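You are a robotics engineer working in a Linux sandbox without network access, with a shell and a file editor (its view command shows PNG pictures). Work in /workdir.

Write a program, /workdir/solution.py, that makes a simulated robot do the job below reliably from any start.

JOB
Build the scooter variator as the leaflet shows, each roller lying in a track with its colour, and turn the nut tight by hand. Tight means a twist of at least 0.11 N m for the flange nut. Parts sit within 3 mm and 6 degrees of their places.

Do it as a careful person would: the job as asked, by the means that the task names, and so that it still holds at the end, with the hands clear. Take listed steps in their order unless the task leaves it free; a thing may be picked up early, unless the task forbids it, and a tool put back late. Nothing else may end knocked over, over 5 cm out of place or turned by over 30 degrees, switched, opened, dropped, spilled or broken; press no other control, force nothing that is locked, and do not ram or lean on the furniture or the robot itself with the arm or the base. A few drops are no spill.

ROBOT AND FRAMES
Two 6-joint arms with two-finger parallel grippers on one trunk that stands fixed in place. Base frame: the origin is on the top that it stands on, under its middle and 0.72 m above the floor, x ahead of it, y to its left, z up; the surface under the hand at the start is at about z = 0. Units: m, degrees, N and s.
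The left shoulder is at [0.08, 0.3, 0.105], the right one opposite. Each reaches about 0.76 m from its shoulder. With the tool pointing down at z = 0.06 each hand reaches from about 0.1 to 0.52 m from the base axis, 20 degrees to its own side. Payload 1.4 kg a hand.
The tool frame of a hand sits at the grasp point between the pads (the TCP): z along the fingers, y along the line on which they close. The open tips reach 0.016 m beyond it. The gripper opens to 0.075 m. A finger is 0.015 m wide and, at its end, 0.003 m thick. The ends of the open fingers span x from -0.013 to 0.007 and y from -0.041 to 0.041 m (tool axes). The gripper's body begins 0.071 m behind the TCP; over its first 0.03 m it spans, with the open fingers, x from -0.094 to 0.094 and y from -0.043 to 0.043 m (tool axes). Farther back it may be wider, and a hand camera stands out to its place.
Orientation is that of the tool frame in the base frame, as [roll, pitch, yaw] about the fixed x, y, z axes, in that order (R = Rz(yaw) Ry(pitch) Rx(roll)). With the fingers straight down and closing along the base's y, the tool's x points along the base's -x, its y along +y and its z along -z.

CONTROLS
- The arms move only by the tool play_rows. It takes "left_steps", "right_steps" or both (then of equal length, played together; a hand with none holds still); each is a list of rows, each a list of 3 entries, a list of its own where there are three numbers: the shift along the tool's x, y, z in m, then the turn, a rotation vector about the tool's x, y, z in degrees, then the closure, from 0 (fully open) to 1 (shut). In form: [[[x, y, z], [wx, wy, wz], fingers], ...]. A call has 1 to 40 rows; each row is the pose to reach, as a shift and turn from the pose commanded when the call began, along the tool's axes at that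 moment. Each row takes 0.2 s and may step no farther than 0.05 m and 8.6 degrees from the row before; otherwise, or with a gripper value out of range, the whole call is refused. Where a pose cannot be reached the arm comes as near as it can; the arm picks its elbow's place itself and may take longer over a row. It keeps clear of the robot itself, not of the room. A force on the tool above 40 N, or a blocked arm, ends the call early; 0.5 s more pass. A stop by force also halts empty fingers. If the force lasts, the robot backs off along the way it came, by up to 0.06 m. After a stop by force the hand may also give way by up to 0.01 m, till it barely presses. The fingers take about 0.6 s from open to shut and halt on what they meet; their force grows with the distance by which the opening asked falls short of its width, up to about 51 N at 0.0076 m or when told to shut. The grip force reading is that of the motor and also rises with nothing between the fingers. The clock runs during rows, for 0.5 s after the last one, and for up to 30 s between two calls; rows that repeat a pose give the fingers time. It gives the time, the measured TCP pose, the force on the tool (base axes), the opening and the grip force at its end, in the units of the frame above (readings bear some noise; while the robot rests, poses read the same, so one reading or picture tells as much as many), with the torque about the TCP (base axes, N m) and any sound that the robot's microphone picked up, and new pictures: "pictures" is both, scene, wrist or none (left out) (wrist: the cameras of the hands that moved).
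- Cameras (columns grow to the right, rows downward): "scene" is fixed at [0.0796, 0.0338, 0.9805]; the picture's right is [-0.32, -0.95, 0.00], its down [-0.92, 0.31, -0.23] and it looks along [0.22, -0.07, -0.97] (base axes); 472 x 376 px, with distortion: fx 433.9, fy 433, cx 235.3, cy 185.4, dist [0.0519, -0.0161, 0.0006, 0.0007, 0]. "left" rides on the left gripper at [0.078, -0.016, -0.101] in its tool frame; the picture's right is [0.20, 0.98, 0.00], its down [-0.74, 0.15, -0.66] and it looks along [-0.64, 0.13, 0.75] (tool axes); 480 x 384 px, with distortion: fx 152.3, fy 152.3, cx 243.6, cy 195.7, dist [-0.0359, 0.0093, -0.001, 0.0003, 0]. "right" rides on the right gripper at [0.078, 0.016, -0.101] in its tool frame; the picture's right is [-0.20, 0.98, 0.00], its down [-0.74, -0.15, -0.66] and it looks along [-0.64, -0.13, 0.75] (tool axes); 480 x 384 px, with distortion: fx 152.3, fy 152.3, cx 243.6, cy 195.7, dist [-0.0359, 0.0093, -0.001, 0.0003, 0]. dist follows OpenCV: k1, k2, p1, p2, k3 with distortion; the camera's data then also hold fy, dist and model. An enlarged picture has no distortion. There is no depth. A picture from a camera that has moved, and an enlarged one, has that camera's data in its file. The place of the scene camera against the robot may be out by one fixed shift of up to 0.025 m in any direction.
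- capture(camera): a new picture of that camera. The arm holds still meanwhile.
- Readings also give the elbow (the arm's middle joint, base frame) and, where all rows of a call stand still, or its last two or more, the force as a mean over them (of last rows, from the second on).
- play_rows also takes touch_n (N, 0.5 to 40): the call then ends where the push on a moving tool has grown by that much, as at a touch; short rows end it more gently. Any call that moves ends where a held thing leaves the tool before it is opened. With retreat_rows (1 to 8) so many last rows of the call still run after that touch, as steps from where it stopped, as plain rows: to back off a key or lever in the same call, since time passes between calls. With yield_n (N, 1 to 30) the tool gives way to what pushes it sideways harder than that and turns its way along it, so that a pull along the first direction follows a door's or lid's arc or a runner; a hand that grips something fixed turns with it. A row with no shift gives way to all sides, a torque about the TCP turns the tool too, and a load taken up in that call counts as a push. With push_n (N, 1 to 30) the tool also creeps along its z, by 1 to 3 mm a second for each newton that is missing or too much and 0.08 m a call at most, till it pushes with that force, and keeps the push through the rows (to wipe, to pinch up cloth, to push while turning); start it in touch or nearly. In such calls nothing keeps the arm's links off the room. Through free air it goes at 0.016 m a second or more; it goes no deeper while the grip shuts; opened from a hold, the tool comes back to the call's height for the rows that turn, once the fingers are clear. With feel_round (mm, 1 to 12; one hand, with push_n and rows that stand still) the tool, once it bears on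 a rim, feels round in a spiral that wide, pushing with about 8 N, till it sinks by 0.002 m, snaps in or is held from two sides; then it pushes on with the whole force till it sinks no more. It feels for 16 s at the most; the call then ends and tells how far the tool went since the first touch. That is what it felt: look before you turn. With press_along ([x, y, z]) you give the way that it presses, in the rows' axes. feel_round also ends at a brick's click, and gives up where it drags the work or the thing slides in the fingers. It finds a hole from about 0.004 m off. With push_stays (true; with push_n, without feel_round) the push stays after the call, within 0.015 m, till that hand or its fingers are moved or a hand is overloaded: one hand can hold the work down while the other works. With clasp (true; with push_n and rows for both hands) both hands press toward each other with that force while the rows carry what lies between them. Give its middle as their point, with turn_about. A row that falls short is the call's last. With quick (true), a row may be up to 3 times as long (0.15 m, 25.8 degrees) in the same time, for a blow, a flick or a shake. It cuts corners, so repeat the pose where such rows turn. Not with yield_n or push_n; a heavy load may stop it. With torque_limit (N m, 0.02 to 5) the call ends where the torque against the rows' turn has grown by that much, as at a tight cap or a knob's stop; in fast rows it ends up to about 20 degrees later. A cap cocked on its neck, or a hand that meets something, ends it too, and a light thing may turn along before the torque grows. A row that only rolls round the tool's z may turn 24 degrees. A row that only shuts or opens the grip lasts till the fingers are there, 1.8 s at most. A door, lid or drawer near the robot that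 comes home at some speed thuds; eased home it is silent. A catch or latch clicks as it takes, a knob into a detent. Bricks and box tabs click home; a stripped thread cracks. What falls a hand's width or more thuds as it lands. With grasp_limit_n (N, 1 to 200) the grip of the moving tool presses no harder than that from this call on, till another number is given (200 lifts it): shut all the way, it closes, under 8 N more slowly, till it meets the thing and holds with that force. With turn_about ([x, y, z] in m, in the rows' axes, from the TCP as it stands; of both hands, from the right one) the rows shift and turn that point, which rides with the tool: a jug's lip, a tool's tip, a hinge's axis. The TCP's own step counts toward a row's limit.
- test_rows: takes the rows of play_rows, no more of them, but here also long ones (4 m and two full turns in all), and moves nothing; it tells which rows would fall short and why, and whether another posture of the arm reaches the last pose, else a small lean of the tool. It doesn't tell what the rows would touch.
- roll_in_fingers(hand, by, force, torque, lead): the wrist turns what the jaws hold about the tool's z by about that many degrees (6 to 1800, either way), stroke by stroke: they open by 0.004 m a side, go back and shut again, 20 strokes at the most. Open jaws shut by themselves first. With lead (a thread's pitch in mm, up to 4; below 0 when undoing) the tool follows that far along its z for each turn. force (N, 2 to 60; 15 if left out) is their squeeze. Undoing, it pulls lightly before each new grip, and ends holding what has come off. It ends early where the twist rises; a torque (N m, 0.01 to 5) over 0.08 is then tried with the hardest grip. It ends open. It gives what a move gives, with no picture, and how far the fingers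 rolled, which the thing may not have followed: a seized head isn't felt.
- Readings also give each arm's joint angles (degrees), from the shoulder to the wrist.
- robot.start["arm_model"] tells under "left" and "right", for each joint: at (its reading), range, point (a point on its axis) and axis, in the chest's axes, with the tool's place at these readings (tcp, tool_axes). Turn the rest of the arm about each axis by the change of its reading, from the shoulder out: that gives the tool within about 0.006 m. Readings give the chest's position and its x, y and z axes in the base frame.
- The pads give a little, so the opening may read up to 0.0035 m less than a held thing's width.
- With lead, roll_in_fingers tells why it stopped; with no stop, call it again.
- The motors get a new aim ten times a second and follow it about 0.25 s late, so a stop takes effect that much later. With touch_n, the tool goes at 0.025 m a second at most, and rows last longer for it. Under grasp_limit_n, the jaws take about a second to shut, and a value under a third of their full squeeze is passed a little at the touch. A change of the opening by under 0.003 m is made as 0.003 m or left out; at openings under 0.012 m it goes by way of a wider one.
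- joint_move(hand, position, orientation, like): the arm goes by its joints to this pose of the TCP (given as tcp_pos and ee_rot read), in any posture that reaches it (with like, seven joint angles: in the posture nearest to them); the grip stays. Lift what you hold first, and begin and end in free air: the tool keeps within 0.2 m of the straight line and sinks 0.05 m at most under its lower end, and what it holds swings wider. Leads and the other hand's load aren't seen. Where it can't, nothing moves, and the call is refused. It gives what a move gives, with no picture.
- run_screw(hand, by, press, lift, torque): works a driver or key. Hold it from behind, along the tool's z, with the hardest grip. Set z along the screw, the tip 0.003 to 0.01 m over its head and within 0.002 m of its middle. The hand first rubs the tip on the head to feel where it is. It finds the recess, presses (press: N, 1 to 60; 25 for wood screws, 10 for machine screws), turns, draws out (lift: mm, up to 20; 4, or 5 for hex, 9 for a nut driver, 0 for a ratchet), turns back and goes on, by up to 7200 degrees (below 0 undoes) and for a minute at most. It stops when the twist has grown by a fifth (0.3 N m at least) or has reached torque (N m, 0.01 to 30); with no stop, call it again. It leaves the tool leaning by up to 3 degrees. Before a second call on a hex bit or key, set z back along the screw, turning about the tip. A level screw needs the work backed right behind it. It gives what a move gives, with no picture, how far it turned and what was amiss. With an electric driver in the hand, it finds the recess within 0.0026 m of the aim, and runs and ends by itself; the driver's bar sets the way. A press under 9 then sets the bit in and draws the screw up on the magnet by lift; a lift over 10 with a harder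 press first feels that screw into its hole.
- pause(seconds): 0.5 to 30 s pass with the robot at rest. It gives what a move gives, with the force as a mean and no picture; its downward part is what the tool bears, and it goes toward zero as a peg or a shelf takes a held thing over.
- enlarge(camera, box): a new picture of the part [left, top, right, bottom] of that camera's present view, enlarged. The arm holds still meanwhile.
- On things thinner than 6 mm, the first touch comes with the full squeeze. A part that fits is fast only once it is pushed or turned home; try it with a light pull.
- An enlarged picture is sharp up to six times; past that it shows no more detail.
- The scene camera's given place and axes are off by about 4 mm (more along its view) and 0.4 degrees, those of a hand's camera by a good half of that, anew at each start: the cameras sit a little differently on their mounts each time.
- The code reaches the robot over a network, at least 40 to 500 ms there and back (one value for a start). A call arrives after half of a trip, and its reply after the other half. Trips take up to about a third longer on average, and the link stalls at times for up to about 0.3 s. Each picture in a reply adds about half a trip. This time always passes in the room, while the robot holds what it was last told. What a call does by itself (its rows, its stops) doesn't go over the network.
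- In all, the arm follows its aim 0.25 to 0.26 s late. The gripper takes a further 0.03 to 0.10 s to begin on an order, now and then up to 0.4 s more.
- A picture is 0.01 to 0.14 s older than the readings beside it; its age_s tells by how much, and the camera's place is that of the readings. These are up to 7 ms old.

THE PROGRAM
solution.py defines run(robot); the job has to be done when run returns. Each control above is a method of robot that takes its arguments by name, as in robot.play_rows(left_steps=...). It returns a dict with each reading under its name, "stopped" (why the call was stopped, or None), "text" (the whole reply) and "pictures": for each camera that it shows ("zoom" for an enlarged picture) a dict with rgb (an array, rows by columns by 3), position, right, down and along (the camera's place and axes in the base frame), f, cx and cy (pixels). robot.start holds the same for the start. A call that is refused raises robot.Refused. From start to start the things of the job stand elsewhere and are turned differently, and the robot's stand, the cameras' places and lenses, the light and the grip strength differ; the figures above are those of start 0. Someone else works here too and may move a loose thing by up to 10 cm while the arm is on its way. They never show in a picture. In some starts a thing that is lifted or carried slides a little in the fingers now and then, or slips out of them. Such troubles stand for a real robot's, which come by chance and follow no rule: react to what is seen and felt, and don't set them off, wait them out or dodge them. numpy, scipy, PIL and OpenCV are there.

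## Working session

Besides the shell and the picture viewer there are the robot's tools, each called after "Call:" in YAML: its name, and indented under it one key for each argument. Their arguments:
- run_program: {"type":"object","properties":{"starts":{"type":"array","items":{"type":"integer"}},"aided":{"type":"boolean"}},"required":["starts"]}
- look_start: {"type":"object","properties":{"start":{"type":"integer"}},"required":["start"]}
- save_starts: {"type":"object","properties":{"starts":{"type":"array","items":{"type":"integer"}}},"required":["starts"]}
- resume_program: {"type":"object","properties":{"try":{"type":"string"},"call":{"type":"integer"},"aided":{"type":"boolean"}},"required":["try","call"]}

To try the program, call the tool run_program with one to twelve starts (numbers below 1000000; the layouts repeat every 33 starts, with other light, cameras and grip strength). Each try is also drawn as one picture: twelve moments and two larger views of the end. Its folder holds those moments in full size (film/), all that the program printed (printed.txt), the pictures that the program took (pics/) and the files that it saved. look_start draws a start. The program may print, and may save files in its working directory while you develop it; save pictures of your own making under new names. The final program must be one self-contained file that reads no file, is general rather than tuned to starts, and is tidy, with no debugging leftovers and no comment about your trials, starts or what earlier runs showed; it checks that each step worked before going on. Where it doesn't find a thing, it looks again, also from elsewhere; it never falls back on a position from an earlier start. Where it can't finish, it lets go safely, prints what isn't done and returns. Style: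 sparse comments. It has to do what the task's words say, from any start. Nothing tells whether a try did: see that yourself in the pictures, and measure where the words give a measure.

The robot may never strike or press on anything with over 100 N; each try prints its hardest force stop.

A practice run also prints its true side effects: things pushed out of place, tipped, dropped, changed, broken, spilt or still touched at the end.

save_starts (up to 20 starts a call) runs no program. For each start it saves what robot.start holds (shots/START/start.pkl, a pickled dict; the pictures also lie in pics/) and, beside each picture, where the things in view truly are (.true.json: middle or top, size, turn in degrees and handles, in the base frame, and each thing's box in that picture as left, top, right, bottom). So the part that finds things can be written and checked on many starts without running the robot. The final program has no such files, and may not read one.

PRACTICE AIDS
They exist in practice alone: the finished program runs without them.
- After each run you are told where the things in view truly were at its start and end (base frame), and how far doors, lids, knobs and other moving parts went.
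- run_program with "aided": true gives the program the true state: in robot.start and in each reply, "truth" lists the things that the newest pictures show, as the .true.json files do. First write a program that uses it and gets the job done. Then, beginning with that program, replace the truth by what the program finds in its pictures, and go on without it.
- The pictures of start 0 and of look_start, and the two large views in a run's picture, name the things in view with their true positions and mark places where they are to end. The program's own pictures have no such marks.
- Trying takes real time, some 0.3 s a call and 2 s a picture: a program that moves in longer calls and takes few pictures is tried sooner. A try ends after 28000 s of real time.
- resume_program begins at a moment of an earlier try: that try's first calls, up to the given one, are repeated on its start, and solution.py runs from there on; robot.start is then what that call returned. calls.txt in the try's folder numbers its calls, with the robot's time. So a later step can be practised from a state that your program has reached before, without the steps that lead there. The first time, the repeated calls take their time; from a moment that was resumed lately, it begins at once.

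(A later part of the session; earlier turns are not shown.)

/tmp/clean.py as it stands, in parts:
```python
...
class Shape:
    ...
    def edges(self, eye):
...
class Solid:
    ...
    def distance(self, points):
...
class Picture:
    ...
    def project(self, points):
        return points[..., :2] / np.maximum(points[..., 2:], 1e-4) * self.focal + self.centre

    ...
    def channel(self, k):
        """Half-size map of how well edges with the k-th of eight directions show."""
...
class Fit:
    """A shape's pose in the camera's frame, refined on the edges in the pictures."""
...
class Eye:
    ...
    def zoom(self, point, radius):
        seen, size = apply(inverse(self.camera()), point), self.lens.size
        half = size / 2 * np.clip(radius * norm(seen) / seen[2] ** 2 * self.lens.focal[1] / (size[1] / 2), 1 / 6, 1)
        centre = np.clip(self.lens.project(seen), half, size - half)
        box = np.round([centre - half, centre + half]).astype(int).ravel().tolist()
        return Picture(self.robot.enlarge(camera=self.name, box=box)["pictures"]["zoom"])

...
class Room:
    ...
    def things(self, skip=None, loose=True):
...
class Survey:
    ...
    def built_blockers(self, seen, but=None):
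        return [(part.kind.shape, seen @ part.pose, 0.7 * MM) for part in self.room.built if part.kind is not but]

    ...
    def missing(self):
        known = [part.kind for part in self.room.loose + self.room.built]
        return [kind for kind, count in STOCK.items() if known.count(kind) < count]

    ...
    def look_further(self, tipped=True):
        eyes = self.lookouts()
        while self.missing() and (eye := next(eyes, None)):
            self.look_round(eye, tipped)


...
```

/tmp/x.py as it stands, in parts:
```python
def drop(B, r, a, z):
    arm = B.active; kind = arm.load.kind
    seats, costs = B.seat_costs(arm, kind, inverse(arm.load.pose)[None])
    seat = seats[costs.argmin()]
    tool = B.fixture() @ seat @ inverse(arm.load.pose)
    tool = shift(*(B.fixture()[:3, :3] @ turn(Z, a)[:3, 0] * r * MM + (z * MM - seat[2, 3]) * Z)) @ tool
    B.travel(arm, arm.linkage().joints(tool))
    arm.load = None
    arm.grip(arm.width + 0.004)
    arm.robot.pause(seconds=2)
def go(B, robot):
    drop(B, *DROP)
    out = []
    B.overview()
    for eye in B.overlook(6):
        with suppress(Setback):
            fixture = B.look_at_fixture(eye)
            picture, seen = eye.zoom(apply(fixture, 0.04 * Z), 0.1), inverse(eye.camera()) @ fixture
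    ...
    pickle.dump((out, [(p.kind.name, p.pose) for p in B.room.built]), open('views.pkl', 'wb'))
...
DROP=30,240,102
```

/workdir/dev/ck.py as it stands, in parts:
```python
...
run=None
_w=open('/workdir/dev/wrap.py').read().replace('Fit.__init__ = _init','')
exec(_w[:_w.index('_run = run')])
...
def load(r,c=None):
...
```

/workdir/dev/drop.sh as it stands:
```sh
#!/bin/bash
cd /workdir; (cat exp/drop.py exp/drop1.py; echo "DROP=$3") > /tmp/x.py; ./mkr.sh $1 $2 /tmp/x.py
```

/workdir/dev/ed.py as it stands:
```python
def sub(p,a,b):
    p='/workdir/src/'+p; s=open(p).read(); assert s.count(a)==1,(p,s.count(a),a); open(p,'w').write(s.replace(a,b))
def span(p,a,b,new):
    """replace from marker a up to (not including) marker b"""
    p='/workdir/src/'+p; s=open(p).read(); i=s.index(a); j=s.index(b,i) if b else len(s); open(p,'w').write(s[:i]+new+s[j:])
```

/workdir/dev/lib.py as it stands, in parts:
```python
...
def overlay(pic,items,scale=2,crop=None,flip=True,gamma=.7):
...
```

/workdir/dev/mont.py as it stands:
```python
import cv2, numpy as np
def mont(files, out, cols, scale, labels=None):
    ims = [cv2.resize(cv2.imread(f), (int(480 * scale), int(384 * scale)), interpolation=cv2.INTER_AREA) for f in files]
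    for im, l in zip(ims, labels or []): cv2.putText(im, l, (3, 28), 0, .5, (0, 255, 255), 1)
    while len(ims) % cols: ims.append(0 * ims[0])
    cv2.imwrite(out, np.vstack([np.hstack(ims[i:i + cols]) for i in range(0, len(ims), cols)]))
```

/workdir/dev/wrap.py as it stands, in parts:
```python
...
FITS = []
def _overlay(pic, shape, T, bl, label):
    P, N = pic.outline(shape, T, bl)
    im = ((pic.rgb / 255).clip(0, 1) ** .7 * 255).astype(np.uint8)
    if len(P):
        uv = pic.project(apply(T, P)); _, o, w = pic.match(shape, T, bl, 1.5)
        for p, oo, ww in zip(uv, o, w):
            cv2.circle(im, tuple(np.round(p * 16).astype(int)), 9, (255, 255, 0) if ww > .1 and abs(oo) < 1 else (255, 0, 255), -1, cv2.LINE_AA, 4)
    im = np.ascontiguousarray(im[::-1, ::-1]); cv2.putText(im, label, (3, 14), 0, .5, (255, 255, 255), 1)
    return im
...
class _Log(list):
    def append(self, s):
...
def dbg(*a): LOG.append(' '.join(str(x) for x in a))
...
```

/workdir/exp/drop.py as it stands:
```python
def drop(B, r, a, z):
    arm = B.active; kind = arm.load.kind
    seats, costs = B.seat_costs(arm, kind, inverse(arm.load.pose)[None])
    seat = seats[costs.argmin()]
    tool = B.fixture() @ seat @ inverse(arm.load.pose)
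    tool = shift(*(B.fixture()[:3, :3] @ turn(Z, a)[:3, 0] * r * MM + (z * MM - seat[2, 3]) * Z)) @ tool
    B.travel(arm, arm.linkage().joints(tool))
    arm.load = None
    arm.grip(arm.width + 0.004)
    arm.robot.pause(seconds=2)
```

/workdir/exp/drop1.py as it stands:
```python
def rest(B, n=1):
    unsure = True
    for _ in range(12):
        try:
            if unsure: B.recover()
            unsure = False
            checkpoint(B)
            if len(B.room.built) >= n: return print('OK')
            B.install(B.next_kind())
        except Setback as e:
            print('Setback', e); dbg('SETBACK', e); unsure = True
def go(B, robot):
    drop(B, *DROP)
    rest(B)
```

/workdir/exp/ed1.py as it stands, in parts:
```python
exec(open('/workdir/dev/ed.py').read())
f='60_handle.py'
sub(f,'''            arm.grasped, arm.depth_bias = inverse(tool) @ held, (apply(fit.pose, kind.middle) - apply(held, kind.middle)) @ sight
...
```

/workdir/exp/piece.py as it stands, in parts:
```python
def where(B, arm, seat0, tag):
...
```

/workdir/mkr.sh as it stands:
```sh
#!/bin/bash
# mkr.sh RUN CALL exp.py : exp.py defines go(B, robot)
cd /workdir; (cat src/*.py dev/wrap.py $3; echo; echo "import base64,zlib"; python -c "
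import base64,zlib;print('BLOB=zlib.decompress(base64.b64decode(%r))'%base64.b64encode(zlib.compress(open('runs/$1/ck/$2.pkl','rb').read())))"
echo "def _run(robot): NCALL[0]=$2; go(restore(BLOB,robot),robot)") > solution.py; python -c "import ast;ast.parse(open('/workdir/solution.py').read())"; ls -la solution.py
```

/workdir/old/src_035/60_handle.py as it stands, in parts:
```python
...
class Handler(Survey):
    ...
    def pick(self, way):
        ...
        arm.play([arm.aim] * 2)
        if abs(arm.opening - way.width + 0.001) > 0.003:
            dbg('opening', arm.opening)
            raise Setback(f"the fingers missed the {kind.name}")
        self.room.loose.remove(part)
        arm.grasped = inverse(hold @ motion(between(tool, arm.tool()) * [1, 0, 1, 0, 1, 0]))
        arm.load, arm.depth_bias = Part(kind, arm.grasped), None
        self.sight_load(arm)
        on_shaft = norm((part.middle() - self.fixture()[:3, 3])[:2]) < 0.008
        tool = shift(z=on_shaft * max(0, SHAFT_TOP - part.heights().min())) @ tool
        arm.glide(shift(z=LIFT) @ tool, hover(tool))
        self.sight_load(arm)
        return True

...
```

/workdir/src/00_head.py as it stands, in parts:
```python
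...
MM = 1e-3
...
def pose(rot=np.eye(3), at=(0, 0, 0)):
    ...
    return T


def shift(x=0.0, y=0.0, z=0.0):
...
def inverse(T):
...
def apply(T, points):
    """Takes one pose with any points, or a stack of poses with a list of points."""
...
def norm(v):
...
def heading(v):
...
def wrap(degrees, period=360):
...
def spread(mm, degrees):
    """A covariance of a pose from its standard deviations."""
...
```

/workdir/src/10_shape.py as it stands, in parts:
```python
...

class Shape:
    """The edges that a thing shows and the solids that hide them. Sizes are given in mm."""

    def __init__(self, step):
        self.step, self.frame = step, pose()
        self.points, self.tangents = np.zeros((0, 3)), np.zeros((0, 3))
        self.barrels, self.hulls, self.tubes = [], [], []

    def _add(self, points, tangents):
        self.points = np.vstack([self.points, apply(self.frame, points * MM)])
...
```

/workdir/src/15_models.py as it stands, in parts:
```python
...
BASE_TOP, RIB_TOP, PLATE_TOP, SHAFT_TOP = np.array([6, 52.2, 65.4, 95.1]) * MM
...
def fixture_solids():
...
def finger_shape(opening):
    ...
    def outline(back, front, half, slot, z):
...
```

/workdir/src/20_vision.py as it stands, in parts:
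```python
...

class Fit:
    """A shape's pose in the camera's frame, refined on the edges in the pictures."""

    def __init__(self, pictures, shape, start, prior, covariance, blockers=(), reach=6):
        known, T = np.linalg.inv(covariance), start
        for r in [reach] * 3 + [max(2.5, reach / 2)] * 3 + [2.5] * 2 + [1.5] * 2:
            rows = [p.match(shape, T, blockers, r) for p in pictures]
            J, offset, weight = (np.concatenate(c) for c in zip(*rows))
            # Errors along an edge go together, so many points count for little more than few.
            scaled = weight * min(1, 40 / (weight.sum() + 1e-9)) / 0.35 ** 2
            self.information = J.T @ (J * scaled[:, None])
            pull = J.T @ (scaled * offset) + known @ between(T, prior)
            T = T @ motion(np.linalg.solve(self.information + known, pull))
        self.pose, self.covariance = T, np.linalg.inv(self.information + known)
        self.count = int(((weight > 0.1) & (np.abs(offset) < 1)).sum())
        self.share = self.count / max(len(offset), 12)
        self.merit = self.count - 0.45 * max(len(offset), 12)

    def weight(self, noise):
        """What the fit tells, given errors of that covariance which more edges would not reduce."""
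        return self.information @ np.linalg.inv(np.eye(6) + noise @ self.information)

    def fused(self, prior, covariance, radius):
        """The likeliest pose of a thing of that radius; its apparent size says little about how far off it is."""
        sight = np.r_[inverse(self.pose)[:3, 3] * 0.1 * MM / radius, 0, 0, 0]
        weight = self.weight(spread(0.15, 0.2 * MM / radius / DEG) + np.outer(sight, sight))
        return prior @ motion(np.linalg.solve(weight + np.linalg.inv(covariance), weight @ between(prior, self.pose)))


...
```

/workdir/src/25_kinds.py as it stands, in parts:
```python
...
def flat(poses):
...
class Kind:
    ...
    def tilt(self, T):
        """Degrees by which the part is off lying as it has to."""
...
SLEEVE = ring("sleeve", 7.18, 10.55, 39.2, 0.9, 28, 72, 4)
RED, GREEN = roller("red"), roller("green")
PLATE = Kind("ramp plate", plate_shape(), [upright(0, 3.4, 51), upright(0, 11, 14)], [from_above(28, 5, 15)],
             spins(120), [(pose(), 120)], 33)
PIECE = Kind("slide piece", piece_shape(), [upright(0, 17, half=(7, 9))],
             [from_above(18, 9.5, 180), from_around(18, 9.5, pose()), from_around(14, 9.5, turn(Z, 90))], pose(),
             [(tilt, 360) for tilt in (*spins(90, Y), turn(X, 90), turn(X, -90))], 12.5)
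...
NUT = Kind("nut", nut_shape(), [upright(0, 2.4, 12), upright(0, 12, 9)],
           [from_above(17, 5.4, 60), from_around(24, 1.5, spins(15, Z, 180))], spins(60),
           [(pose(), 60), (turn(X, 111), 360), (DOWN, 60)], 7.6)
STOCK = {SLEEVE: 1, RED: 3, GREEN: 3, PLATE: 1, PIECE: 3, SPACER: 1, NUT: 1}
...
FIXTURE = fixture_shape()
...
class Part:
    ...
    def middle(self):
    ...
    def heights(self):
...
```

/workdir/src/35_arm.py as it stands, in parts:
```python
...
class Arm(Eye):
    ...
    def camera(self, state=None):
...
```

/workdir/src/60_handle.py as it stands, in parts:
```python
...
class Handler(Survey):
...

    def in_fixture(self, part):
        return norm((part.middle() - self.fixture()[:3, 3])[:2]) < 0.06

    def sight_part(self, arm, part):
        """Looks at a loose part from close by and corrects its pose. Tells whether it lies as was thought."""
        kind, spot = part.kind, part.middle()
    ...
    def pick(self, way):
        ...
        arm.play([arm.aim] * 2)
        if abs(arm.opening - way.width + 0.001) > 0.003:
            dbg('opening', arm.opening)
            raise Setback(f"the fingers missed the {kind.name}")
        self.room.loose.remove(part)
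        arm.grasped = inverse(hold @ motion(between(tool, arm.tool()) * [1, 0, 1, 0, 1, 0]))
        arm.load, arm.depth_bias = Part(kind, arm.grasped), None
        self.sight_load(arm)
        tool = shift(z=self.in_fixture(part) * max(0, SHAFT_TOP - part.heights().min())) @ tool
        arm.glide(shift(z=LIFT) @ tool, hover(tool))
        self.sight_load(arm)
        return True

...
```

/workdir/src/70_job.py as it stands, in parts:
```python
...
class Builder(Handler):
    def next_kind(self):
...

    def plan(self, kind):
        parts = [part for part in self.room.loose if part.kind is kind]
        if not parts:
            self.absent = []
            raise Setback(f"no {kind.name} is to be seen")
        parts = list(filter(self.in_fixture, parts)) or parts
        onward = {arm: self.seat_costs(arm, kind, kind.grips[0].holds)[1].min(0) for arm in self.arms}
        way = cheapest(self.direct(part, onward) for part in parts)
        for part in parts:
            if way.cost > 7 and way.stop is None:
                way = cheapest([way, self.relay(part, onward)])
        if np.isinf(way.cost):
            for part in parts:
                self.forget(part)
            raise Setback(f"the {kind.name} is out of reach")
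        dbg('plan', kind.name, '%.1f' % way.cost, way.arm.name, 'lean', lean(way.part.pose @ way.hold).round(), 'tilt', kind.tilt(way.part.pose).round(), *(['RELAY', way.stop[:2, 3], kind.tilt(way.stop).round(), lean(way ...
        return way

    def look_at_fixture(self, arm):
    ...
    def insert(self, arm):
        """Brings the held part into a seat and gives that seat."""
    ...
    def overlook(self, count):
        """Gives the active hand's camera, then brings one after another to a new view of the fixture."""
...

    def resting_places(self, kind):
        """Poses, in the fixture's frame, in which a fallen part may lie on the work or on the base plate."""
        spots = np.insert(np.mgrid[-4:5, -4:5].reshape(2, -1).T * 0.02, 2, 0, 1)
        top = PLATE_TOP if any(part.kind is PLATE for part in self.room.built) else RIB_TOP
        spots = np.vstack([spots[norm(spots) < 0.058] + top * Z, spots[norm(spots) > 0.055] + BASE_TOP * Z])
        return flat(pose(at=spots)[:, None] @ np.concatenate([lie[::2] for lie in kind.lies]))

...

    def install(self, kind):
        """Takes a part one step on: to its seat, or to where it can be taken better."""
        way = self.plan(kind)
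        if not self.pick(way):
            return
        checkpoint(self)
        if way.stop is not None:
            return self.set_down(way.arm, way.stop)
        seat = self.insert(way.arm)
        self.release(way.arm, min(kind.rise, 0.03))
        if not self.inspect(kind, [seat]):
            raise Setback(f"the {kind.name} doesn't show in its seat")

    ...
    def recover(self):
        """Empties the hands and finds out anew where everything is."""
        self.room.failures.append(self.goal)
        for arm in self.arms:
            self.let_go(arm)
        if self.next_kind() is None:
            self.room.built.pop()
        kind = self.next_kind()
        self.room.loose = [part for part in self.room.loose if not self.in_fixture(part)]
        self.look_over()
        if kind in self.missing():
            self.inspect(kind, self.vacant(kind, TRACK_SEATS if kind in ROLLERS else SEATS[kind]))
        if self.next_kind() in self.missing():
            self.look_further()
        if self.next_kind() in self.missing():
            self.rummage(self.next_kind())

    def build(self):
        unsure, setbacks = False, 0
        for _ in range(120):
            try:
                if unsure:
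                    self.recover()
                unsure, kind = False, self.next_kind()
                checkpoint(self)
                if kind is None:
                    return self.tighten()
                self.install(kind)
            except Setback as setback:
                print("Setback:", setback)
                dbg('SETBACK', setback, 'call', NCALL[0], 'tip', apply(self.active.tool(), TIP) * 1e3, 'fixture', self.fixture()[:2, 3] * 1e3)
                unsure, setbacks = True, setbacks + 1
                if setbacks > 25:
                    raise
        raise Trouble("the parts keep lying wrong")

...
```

```bash
cd /workdir && ls runs/04[1-7]*/views.pkl && grep -n "def rummage" -A24 src/70_job.py | head -5; cat dev/lib.py
```

```text
runs/041_start402/views.pkl
runs/042_start409/views.pkl
runs/043_start407/views.pkl
runs/044_start401/views.pkl
runs/045_start402/views.pkl
runs/046_start402/views.pkl
runs/047_start402/views.pkl
205:    def rummage(self, kind):
206-        """Notes a part that has fallen onto the fixture, once two views agree on how it lies."""
207-        guesses = []
208-        for eye in self.overlook(6):
209-            with suppress(Setback):
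import glob,pickle,sys,json,os
sys.path.insert(0,'/workdir/dev')
from mont import mont
for _f in sorted(glob.glob('/workdir/src/*.py')): exec(compile(open(_f).read(),_f,'exec'))
np.set_printoptions(precision=3,suppress=True,linewidth=170)
def overlay(pic,items,scale=2,crop=None,flip=True,gamma=.7):
    im=cv2.resize(((pic.rgb/255).clip(0,1)**gamma*255).astype(np.uint8),None,fx=scale,fy=scale,interpolation=cv2.INTER_CUBIC)
    for it in items:
        shape,T=it[:2]; bl=it[2] if len(it)>2 else ()
        P,N=pic.outline(shape,T,bl)
        if not len(P): continue
        uv=pic.project(apply(T,P)); _,o,w=pic.match(shape,T,bl,1.5)
        for p,oo,ww in zip(uv,o,w):
            cv2.circle(im,tuple(np.round(((p+.5)*scale-.5)*16).astype(int)),20,(255,255,0) if ww>.1 and abs(oo)<1 else (255,0,255),-1,cv2.LINE_AA,4)
    if crop is not None:
        c,h=crop; c=np.clip(np.array(c)*scale,h*scale,np.array(im.shape[1::-1])-h*scale).astype(int); h=int(h*scale); im=im[c[1]-h:c[1]+h,c[0]-h:c[0]+h]
    return np.ascontiguousarray(im[::-1,::-1]) if flip else im
def calibrate(build,p,free,obs,rounds=(4,3,2,2,1.5),fixedpose=False,sig=1.5):
    """obs: list of dict(pic,T,prior,cov,bl). Alternates pose fits with a Schur step on the sizes."""
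    p=dict(p);p0=dict(p)
    for reach in rounds:
        counts=[]; orig=Shape._samples
        def rec(self,l):
            t=orig(self,l); counts.append(t); return t
        Shape._samples=rec; S=build(p); alt=[]
        for k in free:
            it=iter(counts); Shape._samples=lambda self,l: next(it); alt.append(build({**p,k:p[k]+.01}))
        Shape._samples=orig
        H=np.eye(len(free))/sig**2; g=np.array([p0[k]-p[k] for k in free])/sig**2; res=[]
        for o in obs:
            f=Fit([o['pic']],S,o['T'],o['prior'],o['cov'],o.get('bl',()),reach); o['T']=T=f.pose; o['fit']=f; pic=o['pic']
            P,N=pic.outline(S,T,o.get('bl',())); 
            if not len(P): continue
            J,off,w=pic.match(S,T,o.get('bl',()),reach); eye=inverse(T)[:3,3]; allP=S.edges(eye)[0]
            from scipy.spatial import cKDTree
            idx=cKDTree(allP).query(P)[1]
            B=np.array([((a.edges(eye)[0][idx]-P)*J[:,:3]).sum(1)/.01 for a in alt]).T
            w=w/.5**2; A=J.T@(J*w[:,None])+np.linalg.inv(o['cov']); C=J.T@(B*w[:,None]); gp=J.T@(w*off)+np.linalg.inv(o['cov'])@between(T,o['prior'])
            H+=B.T@(B*w[:,None])-C.T@np.linalg.solve(A,C); g+=B.T@(w*off)-C.T@np.linalg.solve(A,gp); res.append(np.sqrt((w*off**2).sum()/(w.sum()+1e-9)))
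        d=np.linalg.solve(H,g)
        for k,x in zip(free,d): p[k]=float(p[k]+x)
    sd=np.sqrt(np.diag(np.linalg.inv(H)))
    print('rms',np.mean(res).round(2),'share',np.round([o['fit'].share for o in obs],2))
    print(', '.join(f'{k}={p[k]:.2f}'+(f'(±{s:.1f})' if s>.15 else '') for k,s in zip(free,sd)))
    return p
def finger0(side):
    s=Shape(1)
    s.hull([[x,side*y,z] for x,y,z in [(7,0,16),(-4,0,16),(7,2.5,16),(-4,2.5,16),(7,0,-65),(-75,0,-65),(7,8,-8),(-25,8,-8)]])
    s.hull([[x,side*y,z] for x,y,z in [(7,0,-8),(-25,0,-8),(7,8,-8),(-25,8,-8),(7,0,-65),(-90,0,-65),(7,35,-65),(-90,35,-65)]])
    return s
def readT(r,h): return pose(Rotation.from_euler('xyz',r[h+'_ee_rot'],degrees=True).as_matrix(),r[h+'_tcp_pos'])
```

```bash
cd /workdir && cat > exp/rum.py <<'E'
exec(open('/workdir/dev/lib.py').read())
import time
class View:
    def __init__(self, picture, seen, blockers):
        self.picture, self.seen, self.blockers = picture, seen, blockers
        self.edges = np.array([picture.channel(k) for k in range(8)])
    def match(self, shape, T, _, reach):
        return self.picture.match(shape, self.seen @ T, self.blockers, reach)
    def support(self, shape, T, steps):
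        points, normals = self.picture.outline(shape, self.seen @ T)
        bins = np.round(heading(normals[::3]) / 22.5).astype(int) % 8
        pixels = self.picture.project(apply(self.seen, apply(T, points[::3]) + steps[:, None]))
        u, v = np.moveaxis(np.round(pixels.clip(0, self.picture.size - 2) / 2).astype(int), -1, 0)
        return self.edges[bins, v, u].sum(1) / max(len(bins), 10)
def plane(n, step):
    return np.insert(np.mgrid[-n:n + 1, -n:n + 1].reshape(2, -1).T * step, 2, 0, 1)
def rummage(views, kind, built):
    spots = plane(2, 0.034)
    top = PLATE_TOP if any(part.kind is PLATE for part in built) else RIB_TOP
    spots = np.vstack([spots[norm(spots) < 0.06] + top * Z, spots[norm(spots) > 0.06] + BASE_TOP * Z])
    steps = plane(8, 0.002)
    solids = fixture_solids() + [s for p in built for s in p.solids()]
    found = []
    for T in flat(pose(at=spots)[:, None] @ np.concatenate(kind.lies)):
        scores = sum(view.support(kind.shape, T, steps) for view in views)
        found.append((scores.max(), shift(*steps[scores.argmax()]) @ T))
    found.sort(key=lambda f: -f[0])
    fits = []
    for sc, T in found:
        if len(fits) < 12 and min(s.distance(apply(T, kind.shape.points)).min() for s in solids) > -0.004:
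            fits.append(Fit(views, kind.shape, T, T, spread(3, 10), reach=6)); fits[-1].sc = sc
    return sorted(fits, key=lambda f: -f.merit)
CASES = [('041_start402', SLEEVE), ('042_start409', SLEEVE), ('044_start401', SLEEVE), ('043_start407', SLEEVE), ('045_start402', GREEN), ('046_start402', PIECE), ('047_start402', NUT)]
tiles = []
for run, kind in CASES:
    out, built = pickle.load(open(f'/workdir/runs/{run}/views.pkl', 'rb'))
    built = [Part(next(k for k in STOCK if k.name == n), T) for n, T in built]
    views = []
    for o in out:
        p = object.__new__(Picture); p.__dict__.update(o['pic'])
        bl = [(finger_shape(o['opening']), o['tool'], 1 * MM), (FIXTURE, o['seen'], -1 * MM)] + [(b.kind.shape, o['seen'] @ b.pose, -0.7 * MM) for b in built]
        views.append(View(p, o['seen'], bl))
    t = time.time(); fits = rummage(views[:4], kind, built)
    print(run, kind.name, len(views), '%.0f s' % (time.time() - t))
    for f in fits[:1] + [f for f in fits if norm(apply(f.pose - fits[0].pose, kind.middle)) > 0.006][:2]: print('   sc %.2f share %.2f n %d merit %d' % (f.sc, f.share, f.count, f.merit), apply(out[0]['fixture'] @ f.pose, kind.middle) * 1e3, kind.tilt(f.pose).round())
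    tiles += [overlay(v.picture, [(kind.shape, v.seen @ fits[0].pose, v.blockers)], 1)[40:340, 90:390] for v in views[:2]]
while len(tiles) % 6: tiles.append(0 * tiles[0])
cv2.imwrite('/workdir/view/z.png', np.vstack([np.hstack(tiles[i:i + 6]) for i in range(0, len(tiles), 6)])[..., ::-1])
E
python exp/rum.py
```

```text
041_start402 sleeve 6 5 s
   sc 3.02 share 0.54 n 396 merit 64 [297.481  16.833  62.01 ] 89.0
   sc 2.33 share 0.29 n 242 merit -127 [320.615  24.418  61.061] 89.0
   sc 2.41 share 0.29 n 247 merit -134 [320.531  23.828  62.304] 88.0
042_start409 sleeve 6 5 s
   sc 3.30 share 0.60 n 494 merit 123 [221.155 109.804  62.106] 89.0
   sc 2.41 share 0.34 n 270 merit -85 [230.155 105.613  62.808] 90.0
   sc 2.49 share 0.31 n 247 merit -107 [207.051 118.525  60.855] 88.0
044_start401 sleeve 6 5 s
   sc 2.88 share 0.63 n 468 merit 132 [286.569  60.911  62.622] 87.0
   sc 2.39 share 0.34 n 257 merit -84 [270.149  78.02   61.233] 90.0
   sc 2.33 share 0.33 n 243 merit -92 [268.544  75.792  63.015] 82.0
043_start407 sleeve 6 5 s
   sc 2.33 share 0.36 n 288 merit -72 [ 300.98  -101.888   70.429] 1.0
   sc 2.17 share 0.30 n 224 merit -107 [ 262.608 -111.405   62.843] 89.0
   sc 2.20 share 0.29 n 211 merit -114 [ 262.708 -110.622   63.842] 88.0
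045_start402 green roller 6 5 s
   sc 3.14 share 0.58 n 445 merit 98 [248.475   8.848  60.666] 0.0
   sc 2.54 share 0.34 n 260 merit -86 [296.869  25.195  61.966] 2.0
   sc 2.55 share 0.31 n 243 merit -108 [294.269 -42.009  60.821] 3.0
046_start402 slide piece 6 30 s
   sc 2.07 share 0.40 n 198 merit -25 [217.495  -6.31   18.312] 92.0
   sc 2.00 share 0.28 n 126 merit -77 [217.432   0.903  11.374] 6.0
   sc 2.07 share 0.26 n 120 merit -86 [217.014   1.172  17.197] 88.0
047_start402 nut 6 8 s
   sc 3.24 share 0.75 n 595 merit 236 [276.394 -29.948  71.144] 1.0
```

View /workdir/view/z.png

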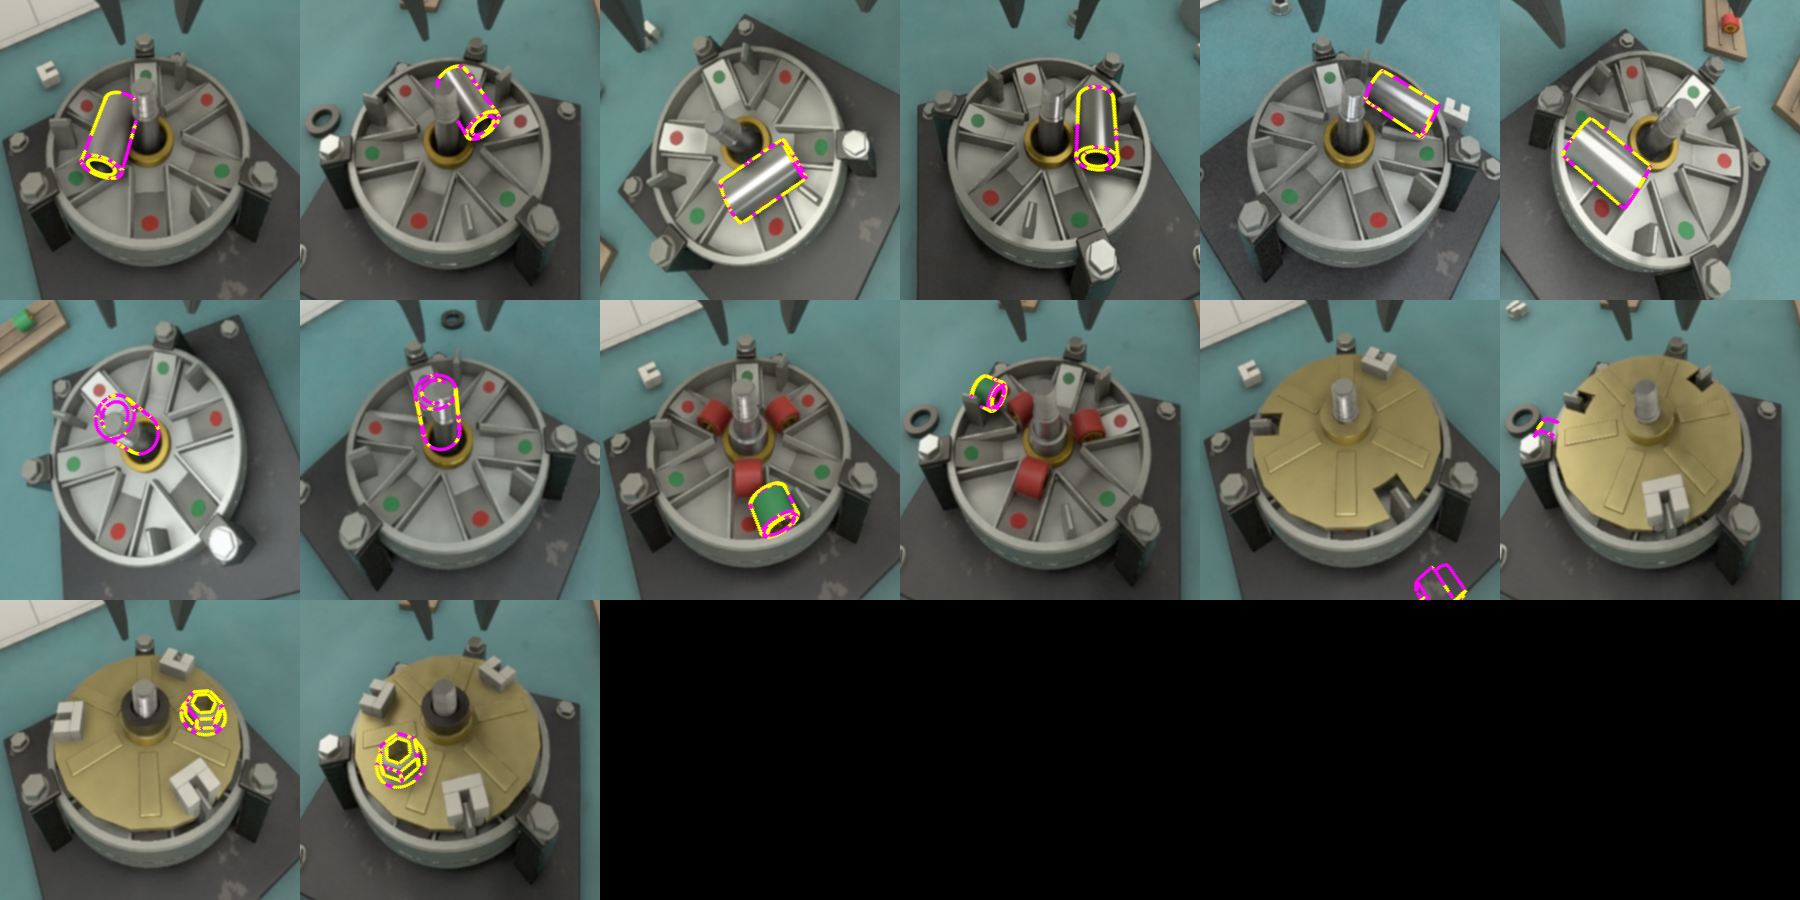

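```bash
cd /workdir && python - <<'E'
exec(open('dev/ed.py').read())
span('70_job.py','    def resting_places(self, kind):','    def install(self, kind):','''    def rummage(self, kind):
        """Notes a part that has fallen onto the work or the base plate, if several views agree on how it lies."""
        views = []
        for eye in self.overlook(4):
            with suppress(Setback):
                fixture = self.look_at_fixture(eye)
                picture = eye.zoom(apply(fixture, 0.04 * Z), 0.1)
                views.append(View(picture, inverse(eye.camera()) @ fixture, eye.blockers()))
        if len(views) < 2:
            return
        top = PLATE_TOP if any(part.kind is PLATE for part in self.room.built) else RIB_TOP
        spots, steps, found = lattice(2, 0.034), lattice(8, 0.002), []
        spots[:, 2] = np.where(norm(spots) < 0.06, top, BASE_TOP)
        solids = self.room.things(loose=False)
        for T in flat(pose(at=spots)[:, None] @ np.concatenate(kind.lies)):
            scores = sum(view.support(kind.shape, T, steps) for view in views)
            T = shift(*steps[scores.argmax()]) @ T
            points = apply(self.fixture() @ T, kind.shape.points)
            if min(solid.distance(points).min() for solid in solids) > -0.004:
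                found.append((scores.max(), T))
        blockers = [(FIXTURE, pose(), -1 * MM)] + self.built_blockers(pose())
        fits = [Fit(views, kind.shape, T, T, spread(3, 10), blockers) for _, T in sorted(found, key=lambda f: -f[0])[:12]]
        fit = max(fits, key=lambda fit: fit.merit)
        dbg('rummage', '%.2f' % fit.share, fit.count, apply(self.fixture() @ fit.pose, kind.middle) * 1e3, kind.tilt(fit.pose))
        if fit.share > 0.47:
            self.room.loose.append(Part(kind, self.fixture() @ fit.pose))

''')
span('70_job.py','''        if self.next_kind() in self.missing():
            self.look_further()''','    def build(self):','''        if self.next_kind() in self.missing():
            self.rummage(self.next_kind())
        if self.next_kind() in self.missing():
            self.look_further()

''')
sub('70_job.py','''        fits = [Fit(views, kind.shape, T, T, spread(3, 10), blockers) for _, T in sorted(found, key=lambda f: -f[0])[:12]]
''','''        found.sort(key=lambda f: -f[0])
        fits = [Fit(views, kind.shape, T, T, spread(3, 10), blockers) for _, T in found[:12]]
''')
sub('20_vision.py','''class Fit:
''','''class View:
    """A picture in which poses are given in the frame of a thing that it shows, so that several can be used at once."""

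    def __init__(self, picture, seen, blockers):
        self.picture, self.seen, self.blockers = picture, seen, blockers
        self.edges = np.array([picture.channel(k) for k in range(8)])

    def match(self, shape, T, blockers, reach):
        blockers = self.blockers + [(other, self.seen @ U, grow) for other, U, grow in blockers]
        return self.picture.match(shape, self.seen @ T, blockers, reach)

    def support(self, shape, T, steps):
        """How well a shape's edges show at T, shifted by each of the steps."""
        points, normals = (rows[::3] for rows in self.picture.outline(shape, self.seen @ T))
        bins = np.round(heading(normals) / 22.5).astype(int) % 8
        pixels = self.picture.project(apply(self.seen, apply(T, points) + steps[:, None]))
        u, v = np.moveaxis(np.round(pixels.clip(0, self.picture.size - 2) / 2).astype(int), -1, 0)
        return self.edges[bins, v, u].sum(1) / max(len(bins), 10)


class Fit:
''')
sub('10_shape.py','''class Shape:
''','''def lattice(n, step):
    return np.insert(np.mgrid[-n:n + 1, -n:n + 1].reshape(2, -1).T * step, 2, 0, 1)


class Shape:
''')
E
dev/drop.sh 035_start402 86 35,20,100
```

```text
-rw-r--r-- 1 agent agent 137015 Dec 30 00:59 solution.py
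```

Call:
resume_program:
  try: "035_start402"
  call: 86

```text
start 402: the program ran to its end; ended at 236 s after 38 calls; force stops 0; side effects: none; picture: runs/048_start402/film.png
truly, at the start (base frame, m): long steel sleeve middle [0.24, 0.126, 0.019], turned 51.0 degrees; red roller middle [0.188, 0.3, 0.019], turned -175.0 degrees; red roller middle [0.193, 0.246, 0.019], turned -175.0 degrees; red roller middle [0.198, 0.191, 0.019], turned -175.0 degrees; green roller middle [0.406, 0.259, 0.019], turned -173.0 degrees; green roller middle [0.413, 0.205, 0.019], turned -173.0 degrees; green roller middle [0.42, 0.15, 0.019], turned -173.0 degrees; notched ramp plate middle [0.352, -0.374, 0.006], turned 65.0 degrees; white slide piece middle [0.412, 0.032, 0.009], turned -88.0 degrees; white slide piece middle [0.298, -0.264, 0.009], turned 32.0 degrees; white slide piece middle [0.169, -0.104, 0.009], turned -40.0 degrees; short black spacer middle [0.185, 0.009, 0.004], turned 150.0 degrees; flange nut middle [0.222, -0.255, 0.006], turned -44.0 degrees; grooved roller strip middle [0.413, 0.205, 0.006], turned -83.0 degrees; grooved roller strip middle [0.193, 0.246, 0.006], turned -85.0 degrees; leaflet middle [0.576, 0.025, 0.133], turned -87.0 degrees
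truly, at the end (base frame, m): long steel sleeve middle [0.306, 0.015, 0.064], turned 99.0 degrees; green roller middle [0.406, 0.259, 0.019], turned -173.0 degrees; green roller middle [0.413, 0.205, 0.019], turned -173.0 degrees; green roller middle [0.42, 0.15, 0.019], turned -173.0 degrees; notched ramp plate middle [0.352, -0.374, 0.006], turned 65.0 degrees; white slide piece middle [0.412, 0.032, 0.009], turned -88.0 degrees; white slide piece middle [0.298, -0.264, 0.009], turned 32.0 degrees; white slide piece middle [0.169, -0.104, 0.009], turned -40.0 degrees; short black spacer middle [0.185, 0.009, 0.004], turned 150.0 degrees; flange nut middle [0.222, -0.255, 0.006], turned -44.0 degrees; grooved roller strip middle [0.193, 0.246, 0.006], turned -85.0 degrees; grooved roller strip middle [0.413, 0.205, 0.006], turned -83.0 degrees; leaflet middle [0.576, 0.025, 0.133], turned -87.0 degrees
FAILED AttributeError("'View' object has no attribute 'outline'")
```

```bash
cd /workdir && python - <<'E'
s=open('dev/wrap.py').read()
s=s.replace("def _overlay(pic, shape, T, bl, label):\n","def _overlay(pic, shape, T, bl, label):\n    if isinstance(pic, View): pic, T, bl = pic.picture, pic.seen @ T, pic.blockers\n")
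open('dev/wrap.py','w').write(s)
E
dev/drop.sh 035_start402 86 35,20,100
```

```text
-rw-r--r-- 1 agent agent 137098 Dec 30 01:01 solution.py
```

Call:
resume_program:
  try: "035_start402"
  call: 86

```text
start 402: the program ran to its end; ended at 409 s after 158 calls; force stops 0; side effects: none; picture: runs/049_start402/film.png
truly, at the start (base frame, m): long steel sleeve middle [0.24, 0.126, 0.019], turned 51.0 degrees; red roller middle [0.188, 0.3, 0.019], turned -175.0 degrees; red roller middle [0.193, 0.246, 0.019], turned -175.0 degrees; red roller middle [0.198, 0.191, 0.019], turned -175.0 degrees; green roller middle [0.406, 0.259, 0.019], turned -173.0 degrees; green roller middle [0.413, 0.205, 0.019], turned -173.0 degrees; green roller middle [0.42, 0.15, 0.019], turned -173.0 degrees; notched ramp plate middle [0.352, -0.374, 0.006], turned 65.0 degrees; white slide piece middle [0.412, 0.032, 0.009], turned -88.0 degrees; white slide piece middle [0.298, -0.264, 0.009], turned 32.0 degrees; white slide piece middle [0.169, -0.104, 0.009], turned -40.0 degrees; short black spacer middle [0.185, 0.009, 0.004], turned 150.0 degrees; flange nut middle [0.222, -0.255, 0.006], turned -44.0 degrees; grooved roller strip middle [0.413, 0.205, 0.006], turned -83.0 degrees; grooved roller strip middle [0.193, 0.246, 0.006], turned -85.0 degrees; leaflet middle [0.576, 0.025, 0.133], turned -87.0 degrees
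truly, at the end (base frame, m): long steel sleeve middle [0.295, 0.0, 0.043], turned -160.0 degrees; red roller middle [0.188, 0.3, 0.019], turned -175.0 degrees; red roller middle [0.193, 0.246, 0.019], turned -175.0 degrees; red roller middle [0.198, 0.191, 0.019], turned -175.0 degrees; green roller middle [0.406, 0.259, 0.019], turned -173.0 degrees; green roller middle [0.413, 0.205, 0.019], turned -173.0 degrees; green roller middle [0.42, 0.15, 0.019], turned -173.0 degrees; notched ramp plate middle [0.352, -0.374, 0.006], turned 65.0 degrees; white slide piece middle [0.412, 0.032, 0.009], turned -88.0 degrees; white slide piece middle [0.298, -0.264, 0.009], turned 32.0 degrees; white slide piece middle [0.169, -0.104, 0.009], turned -40.0 degrees; short black spacer middle [0.185, 0.009, 0.004], turned 150.0 degrees; flange nut middle [0.222, -0.255, 0.006], turned -44.0 degrees; grooved roller strip middle [0.413, 0.205, 0.006], turned -83.0 degrees; leaflet middle [0.576, 0.025, 0.133], turned -87.0 degrees; grooved roller strip middle [0.193, 0.246, 0.006], turned -85.0 degrees
Setback the right arm can't get there
OK
```

```bash
cd /workdir && grep -v '^fit\|^ident' $(ls -d runs/* | tail -1)/log.txt | cut -c1-170 | head -60
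```

```text
seated sleeve 0.28 22 [-0.04  0.28 -0.95  0.78  0.59 -0.  ] [-0.04  0.28 21.85] tilt 1.0
seated sleeve 0.38 33 [ 0.02 -0.15  0.77 -0.82 -0.56 -0.  ] [ 0.02 -0.15 23.57] tilt 1.0
seated sleeve 0.1 8 [-0.21  0.15 -2.9   1.12 -0.31 -0.  ] [-0.21  0.15 19.9 ] tilt 1.2
rummage 0.60 583 [303.19  13.92  62.34] 79.12022291886356
CHECK calls 122 built 0 cpu 14
plan sleeve 25.2 right lean 15.0 tilt 79.0 RELAY [ 0.28 -0.13] 90.0 0.0
table sleeve 0.64/38 0.61/26 0.64/26
   moved [ 0.01 -1.38  0.07 -2.05  0.    0.39] contrast 0.83 tilt 79.0 [303.27  14.6   62.34]
table sleeve 0.70/50 0.71/36
   moved [ 0.3   0.11  1.54  1.66 -0.   -0.32] contrast 0.85 tilt 79.0 [301.8   15.3   62.34]
pick sleeve right short -0.2 [-0.28  0.31  0.27 -0.07  0.06 -0.04]
load hidden
SETBACK the right arm can't get there
load sleeve 0.81 91 raw [-0.19 -0.16 -0.08  0.42 -0.05 -0.17] w 38.4
CHECK calls 159 built 0 cpu 20
plan sleeve 8.6 right lean 40.0 tilt 90.0 RELAY [ 0.29 -0.2 ] 10.0 40.0
table sleeve 0.92/101 0.92/86
   moved [-0.    0.95 -2.42 -0.67  0.    0.  ] contrast 0.88 tilt 90.0 [ 255.87 -138.25   10.54]
table sleeve 0.96/109 0.96/93
   moved [-0.   -0.69 -0.03  0.37  0.    0.  ] contrast 0.88 tilt 90.0 [ 256.26 -138.97   10.54]
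pick sleeve right short -0.3 [ 0.14  0.06  0.29 -0.26 -0.07  0.02]
load sleeve 0.9 166 raw [-1.61 -0.04  2.56  0.03  0.38  0.04] w 19.8
load sleeve 0.88 162 raw [-0.56 -0.11  0.97 -0.    0.19 -0.01] w 19.8
CHECK calls 178 built 0 cpu 25
load sleeve 0.91 167 raw [-0.61 -0.14  1.04  0.02  0.18  0.01] w 19.8
CHECK calls 193 built 0 cpu 26
plan sleeve 1.7 right lean 0.0 tilt 0.0
table sleeve 0.89/96 0.89/82
   moved [-0.46  1.07  0.   -0.   -0.    0.01] contrast 0.60 tilt 0.0 [ 290.05 -197.67   19.6 ]
table sleeve 0.90/97 0.89/82
   moved [ 0.42 -0.12  0.   -0.   -0.    0.01] contrast 0.56 tilt 0.0 [ 290.47 -197.79   19.6 ]
pick sleeve right short -0.4 [ 0.77 -0.79  0.39  0.09 -0.11  0.01]
load sleeve 0.92 143 raw [ 0.17  0.09  0.32 -0.52 -0.6  -0.  ] w 19.8
load sleeve 0.87 135 raw [-0.11 -0.13  0.21 -0.31  0.17  0.  ] w 19.8
CHECK calls 209 built 0 cpu 27
load sleeve 0.86 134 raw [-0.42 -0.2   0.75 -0.3   0.26  0.01] w 19.8
aim sleeve [ 1.54  0.71 -7.02] [-0.   -0.16  0.  ] [  59.   20.  -14.   82.   -1. -106.]
load sleeve 0.87 135 raw [-0.46 -0.24  0.82 -0.23  0.33  0.01] w 19.8
aim sleeve [-0.38  0.01  0.57] [-0.19 -0.14 -0.  ] [  59.   20.  -13.   81.   -1. -107.]
entered sleeve 0.0 [ -0.    -0.3  -66.03] [ -0.67  -1.29 -67.18]
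lowered sleeve 0.4 [ 0.74  0.13 -4.38] [ 0.72 -0.1  -2.45]
seated sleeve 0.83 72 [ 0.65 -0.06 -0.51  0.08 -1.35 -0.  ] [ 0.65 -0.06 22.29] tilt 1.4
CHECK calls 244 built 1 cpu 30
```

```bash
cd /workdir && python - <<'E'
exec(open('dev/ed.py').read())
sub('60_handle.py','''        tool = shift(z=self.in_fixture(part) * max(0, SHAFT_TOP - part.heights().min())) @ tool
''','''        on_shaft = norm((part.middle() - self.fixture()[:3, 3])[:2]) < 0.008
        tool = shift(z=on_shaft * max(0, SHAFT_TOP - part.heights().min())) @ tool
''')
sub('60_handle.py','''    def in_fixture(self, part):
        return norm((part.middle() - self.fixture()[:3, 3])[:2]) < 0.06

''','')
sub('70_job.py','''    def plan(self, kind):
''','''    def in_fixture(self, part):
        return norm((part.middle() - self.fixture()[:3, 3])[:2]) < 0.06

    def plan(self, kind):
''')
E
sed -i 's/    rest(B)/    rest(B, len(B.room.built) + 1)/' exp/drop1.py
cat > dev/last.sh <<'E'
#!/bin/bash
cd /workdir; d=$(ls -d runs/* | tail -${1:-1} | head -1); echo $d; grep '^plan\|^rummage\|SETBACK\|BLOCKED\|^pick\|SLID\|^table\|Error\|NOT HOME' $d/log.txt | cut -c1-130 | head -${2:-24}
E
chmod +x dev/last.sh; dev/drop.sh 035_start409 91 48,100,105
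```

```text
-rw-r--r-- 1 agent agent 136762 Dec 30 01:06 solution.py
```

Call:
resume_program:
  try: "035_start409"
  call: 91

```text
start 409: the program ran to its end; ended at 391 s after 121 calls; force stops 0; side effects: none; picture: runs/050_start409/film.png
truly, at the start (base frame, m): long steel sleeve middle [0.265, -0.044, 0.019], turned 20.0 degrees; red roller middle [0.222, 0.337, 0.019], turned -170.0 degrees; red roller middle [0.231, 0.283, 0.019], turned -170.0 degrees; green roller middle [0.301, 0.346, 0.019], turned -172.0 degrees; green roller middle [0.309, 0.292, 0.019], turned -172.0 degrees; green roller middle [0.317, 0.237, 0.019], turned -172.0 degrees; notched ramp plate middle [0.398, -0.096, 0.006], turned 10.0 degrees; white slide piece middle [0.064, 0.041, 0.009], turned 175.0 degrees; white slide piece middle [0.405, 0.146, 0.009], turned 108.0 degrees; white slide piece middle [0.392, 0.08, 0.009], turned 175.0 degrees; short black spacer middle [0.379, -0.255, 0.004], turned 67.0 degrees; flange nut middle [0.161, -0.048, 0.006], turned 77.0 degrees; grooved roller strip middle [0.309, 0.292, 0.006], turned -82.0 degrees; grooved roller strip middle [0.222, 0.337, 0.006], turned -80.0 degrees; leaflet middle [0.573, 0.066, 0.133], turned -91.0 degrees; belt spray can middle [0.625, 0.6, 0.095], turned -65.0 degrees
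truly, at the end (base frame, m): long steel sleeve middle [0.245, 0.1, 0.043], turned 24.0 degrees; red roller middle [0.231, 0.283, 0.019], turned -170.0 degrees; green roller middle [0.301, 0.346, 0.019], turned -172.0 degrees; green roller middle [0.309, 0.292, 0.019], turned -172.0 degrees; green roller middle [0.317, 0.237, 0.019], turned -172.0 degrees; notched ramp plate middle [0.398, -0.096, 0.006], turned 10.0 degrees; white slide piece middle [0.064, 0.041, 0.009], turned 175.0 degrees; white slide piece middle [0.405, 0.146, 0.009], turned 108.0 degrees; white slide piece middle [0.392, 0.08, 0.009], turned 175.0 degrees; short black spacer middle [0.379, -0.255, 0.004], turned 67.0 degrees; flange nut middle [0.161, -0.048, 0.006], turned 77.0 degrees; grooved roller strip middle [0.309, 0.292, 0.006], turned -82.0 degrees; grooved roller strip middle [0.222, 0.337, 0.006], turned -80.0 degrees; leaflet middle [0.573, 0.066, 0.133], turned -91.0 degrees
OK
```

```bash
cd /workdir && dev/last.sh; dev/drop.sh 035_start401 90 14,300,100
```

```text
runs/050_start409
rummage 0.60 622 [221.06 110.02  62.54] 89.1182061918079
plan sleeve 6.9 left lean 51.0 tilt 89.0 RELAY [0.11 0.1 ] 0.0 40.0
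table sleeve 0.77/50
table sleeve 0.77/50
pick sleeve left short -0.1 [ 0.16  0.31 -0.11  0.05  0.01  0.36]
plan sleeve 1.4 left lean 0.0 tilt 0.0
table sleeve 0.85/87 0.85/74
table sleeve 0.86/89 0.87/77
pick sleeve left short 0.1 [ 0.1   0.13 -0.06  0.37  0.   -0.02]
-rw-r--r-- 1 agent agent 136894 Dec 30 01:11 solution.py
```

Call:
resume_program:
  try: "035_start401"
  call: 90

```text
start 401: the program ran to its end; ended at 318 s after 124 calls; force stops 0; side effects: none; picture: runs/051_start401/film.png
truly, at the start (base frame, m): long steel sleeve middle [0.217, -0.033, 0.019], turned 23.0 degrees; red roller middle [0.223, 0.358, 0.019], turned -147.0 degrees; red roller middle [0.253, 0.312, 0.019], turned -147.0 degrees; red roller middle [0.283, 0.266, 0.019], turned -147.0 degrees; green roller middle [0.385, 0.369, 0.019], turned 179.0 degrees; green roller middle [0.384, 0.314, 0.019], turned 179.0 degrees; green roller middle [0.382, 0.259, 0.019], turned 179.0 degrees; notched ramp plate middle [0.445, -0.114, 0.006], turned -115.0 degrees; white slide piece middle [0.264, 0.011, 0.009], turned -73.0 degrees; white slide piece middle [0.479, 0.166, 0.009], turned 20.0 degrees; white slide piece middle [0.239, -0.294, 0.009], turned -166.0 degrees; short black spacer middle [0.249, -0.163, 0.004], turned -42.0 degrees; flange nut middle [0.471, 0.017, 0.006], turned -130.0 degrees; grooved roller strip middle [0.383, 0.314, 0.006], turned -91.0 degrees; grooved roller strip middle [0.253, 0.312, 0.006], turned -57.0 degrees; leaflet middle [0.624, 0.1, 0.133], turned -90.0 degrees
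truly, at the end (base frame, m): long steel sleeve middle [0.295, 0.1, 0.043], turned -2.0 degrees; red roller middle [0.223, 0.358, 0.019], turned -147.0 degrees; red roller middle [0.253, 0.312, 0.019], turned -147.0 degrees; red roller middle [0.283, 0.266, 0.019], turned -147.0 degrees; notched ramp plate middle [0.445, -0.114, 0.006], turned -115.0 degrees; white slide piece middle [0.264, 0.011, 0.009], turned -73.0 degrees; white slide piece middle [0.479, 0.166, 0.009], turned 20.0 degrees; white slide piece middle [0.239, -0.294, 0.009], turned -166.0 degrees; short black spacer middle [0.249, -0.163, 0.004], turned -42.0 degrees; flange nut middle [0.471, 0.017, 0.006], turned -130.0 degrees; grooved roller strip middle [0.253, 0.312, 0.006], turned -57.0 degrees; grooved roller strip middle [0.383, 0.314, 0.006], turned -91.0 degrees; leaflet middle [0.624, 0.1, 0.133], turned -90.0 degrees
OK
```

```bash
cd /workdir && dev/last.sh; dev/drop.sh 035_start402 253 38,110,85
```

```text
runs/051_start401
rummage 0.63 614 [275.76  78.59  61.89] 89.2368997485824
plan sleeve 9.7 right lean 39.0 tilt 89.0 RELAY [0.17 0.1 ] 10.0 40.0
table sleeve 0.77/69
table sleeve 0.79/73 0.59/22
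pick sleeve right short -1.5 [ 1.29 -0.91  0.98 -0.09 -0.22 -0.07]
plan sleeve 2.0 left lean 10.0 tilt 0.0
table sleeve 0.84/84 0.84/72
table sleeve 0.89/95 0.89/81
pick sleeve left short 0.2 [ 0.42 -0.04 -0.26  0.11  0.07  0.06]
-rw-r--r-- 1 agent agent 137506 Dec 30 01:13 solution.py
```

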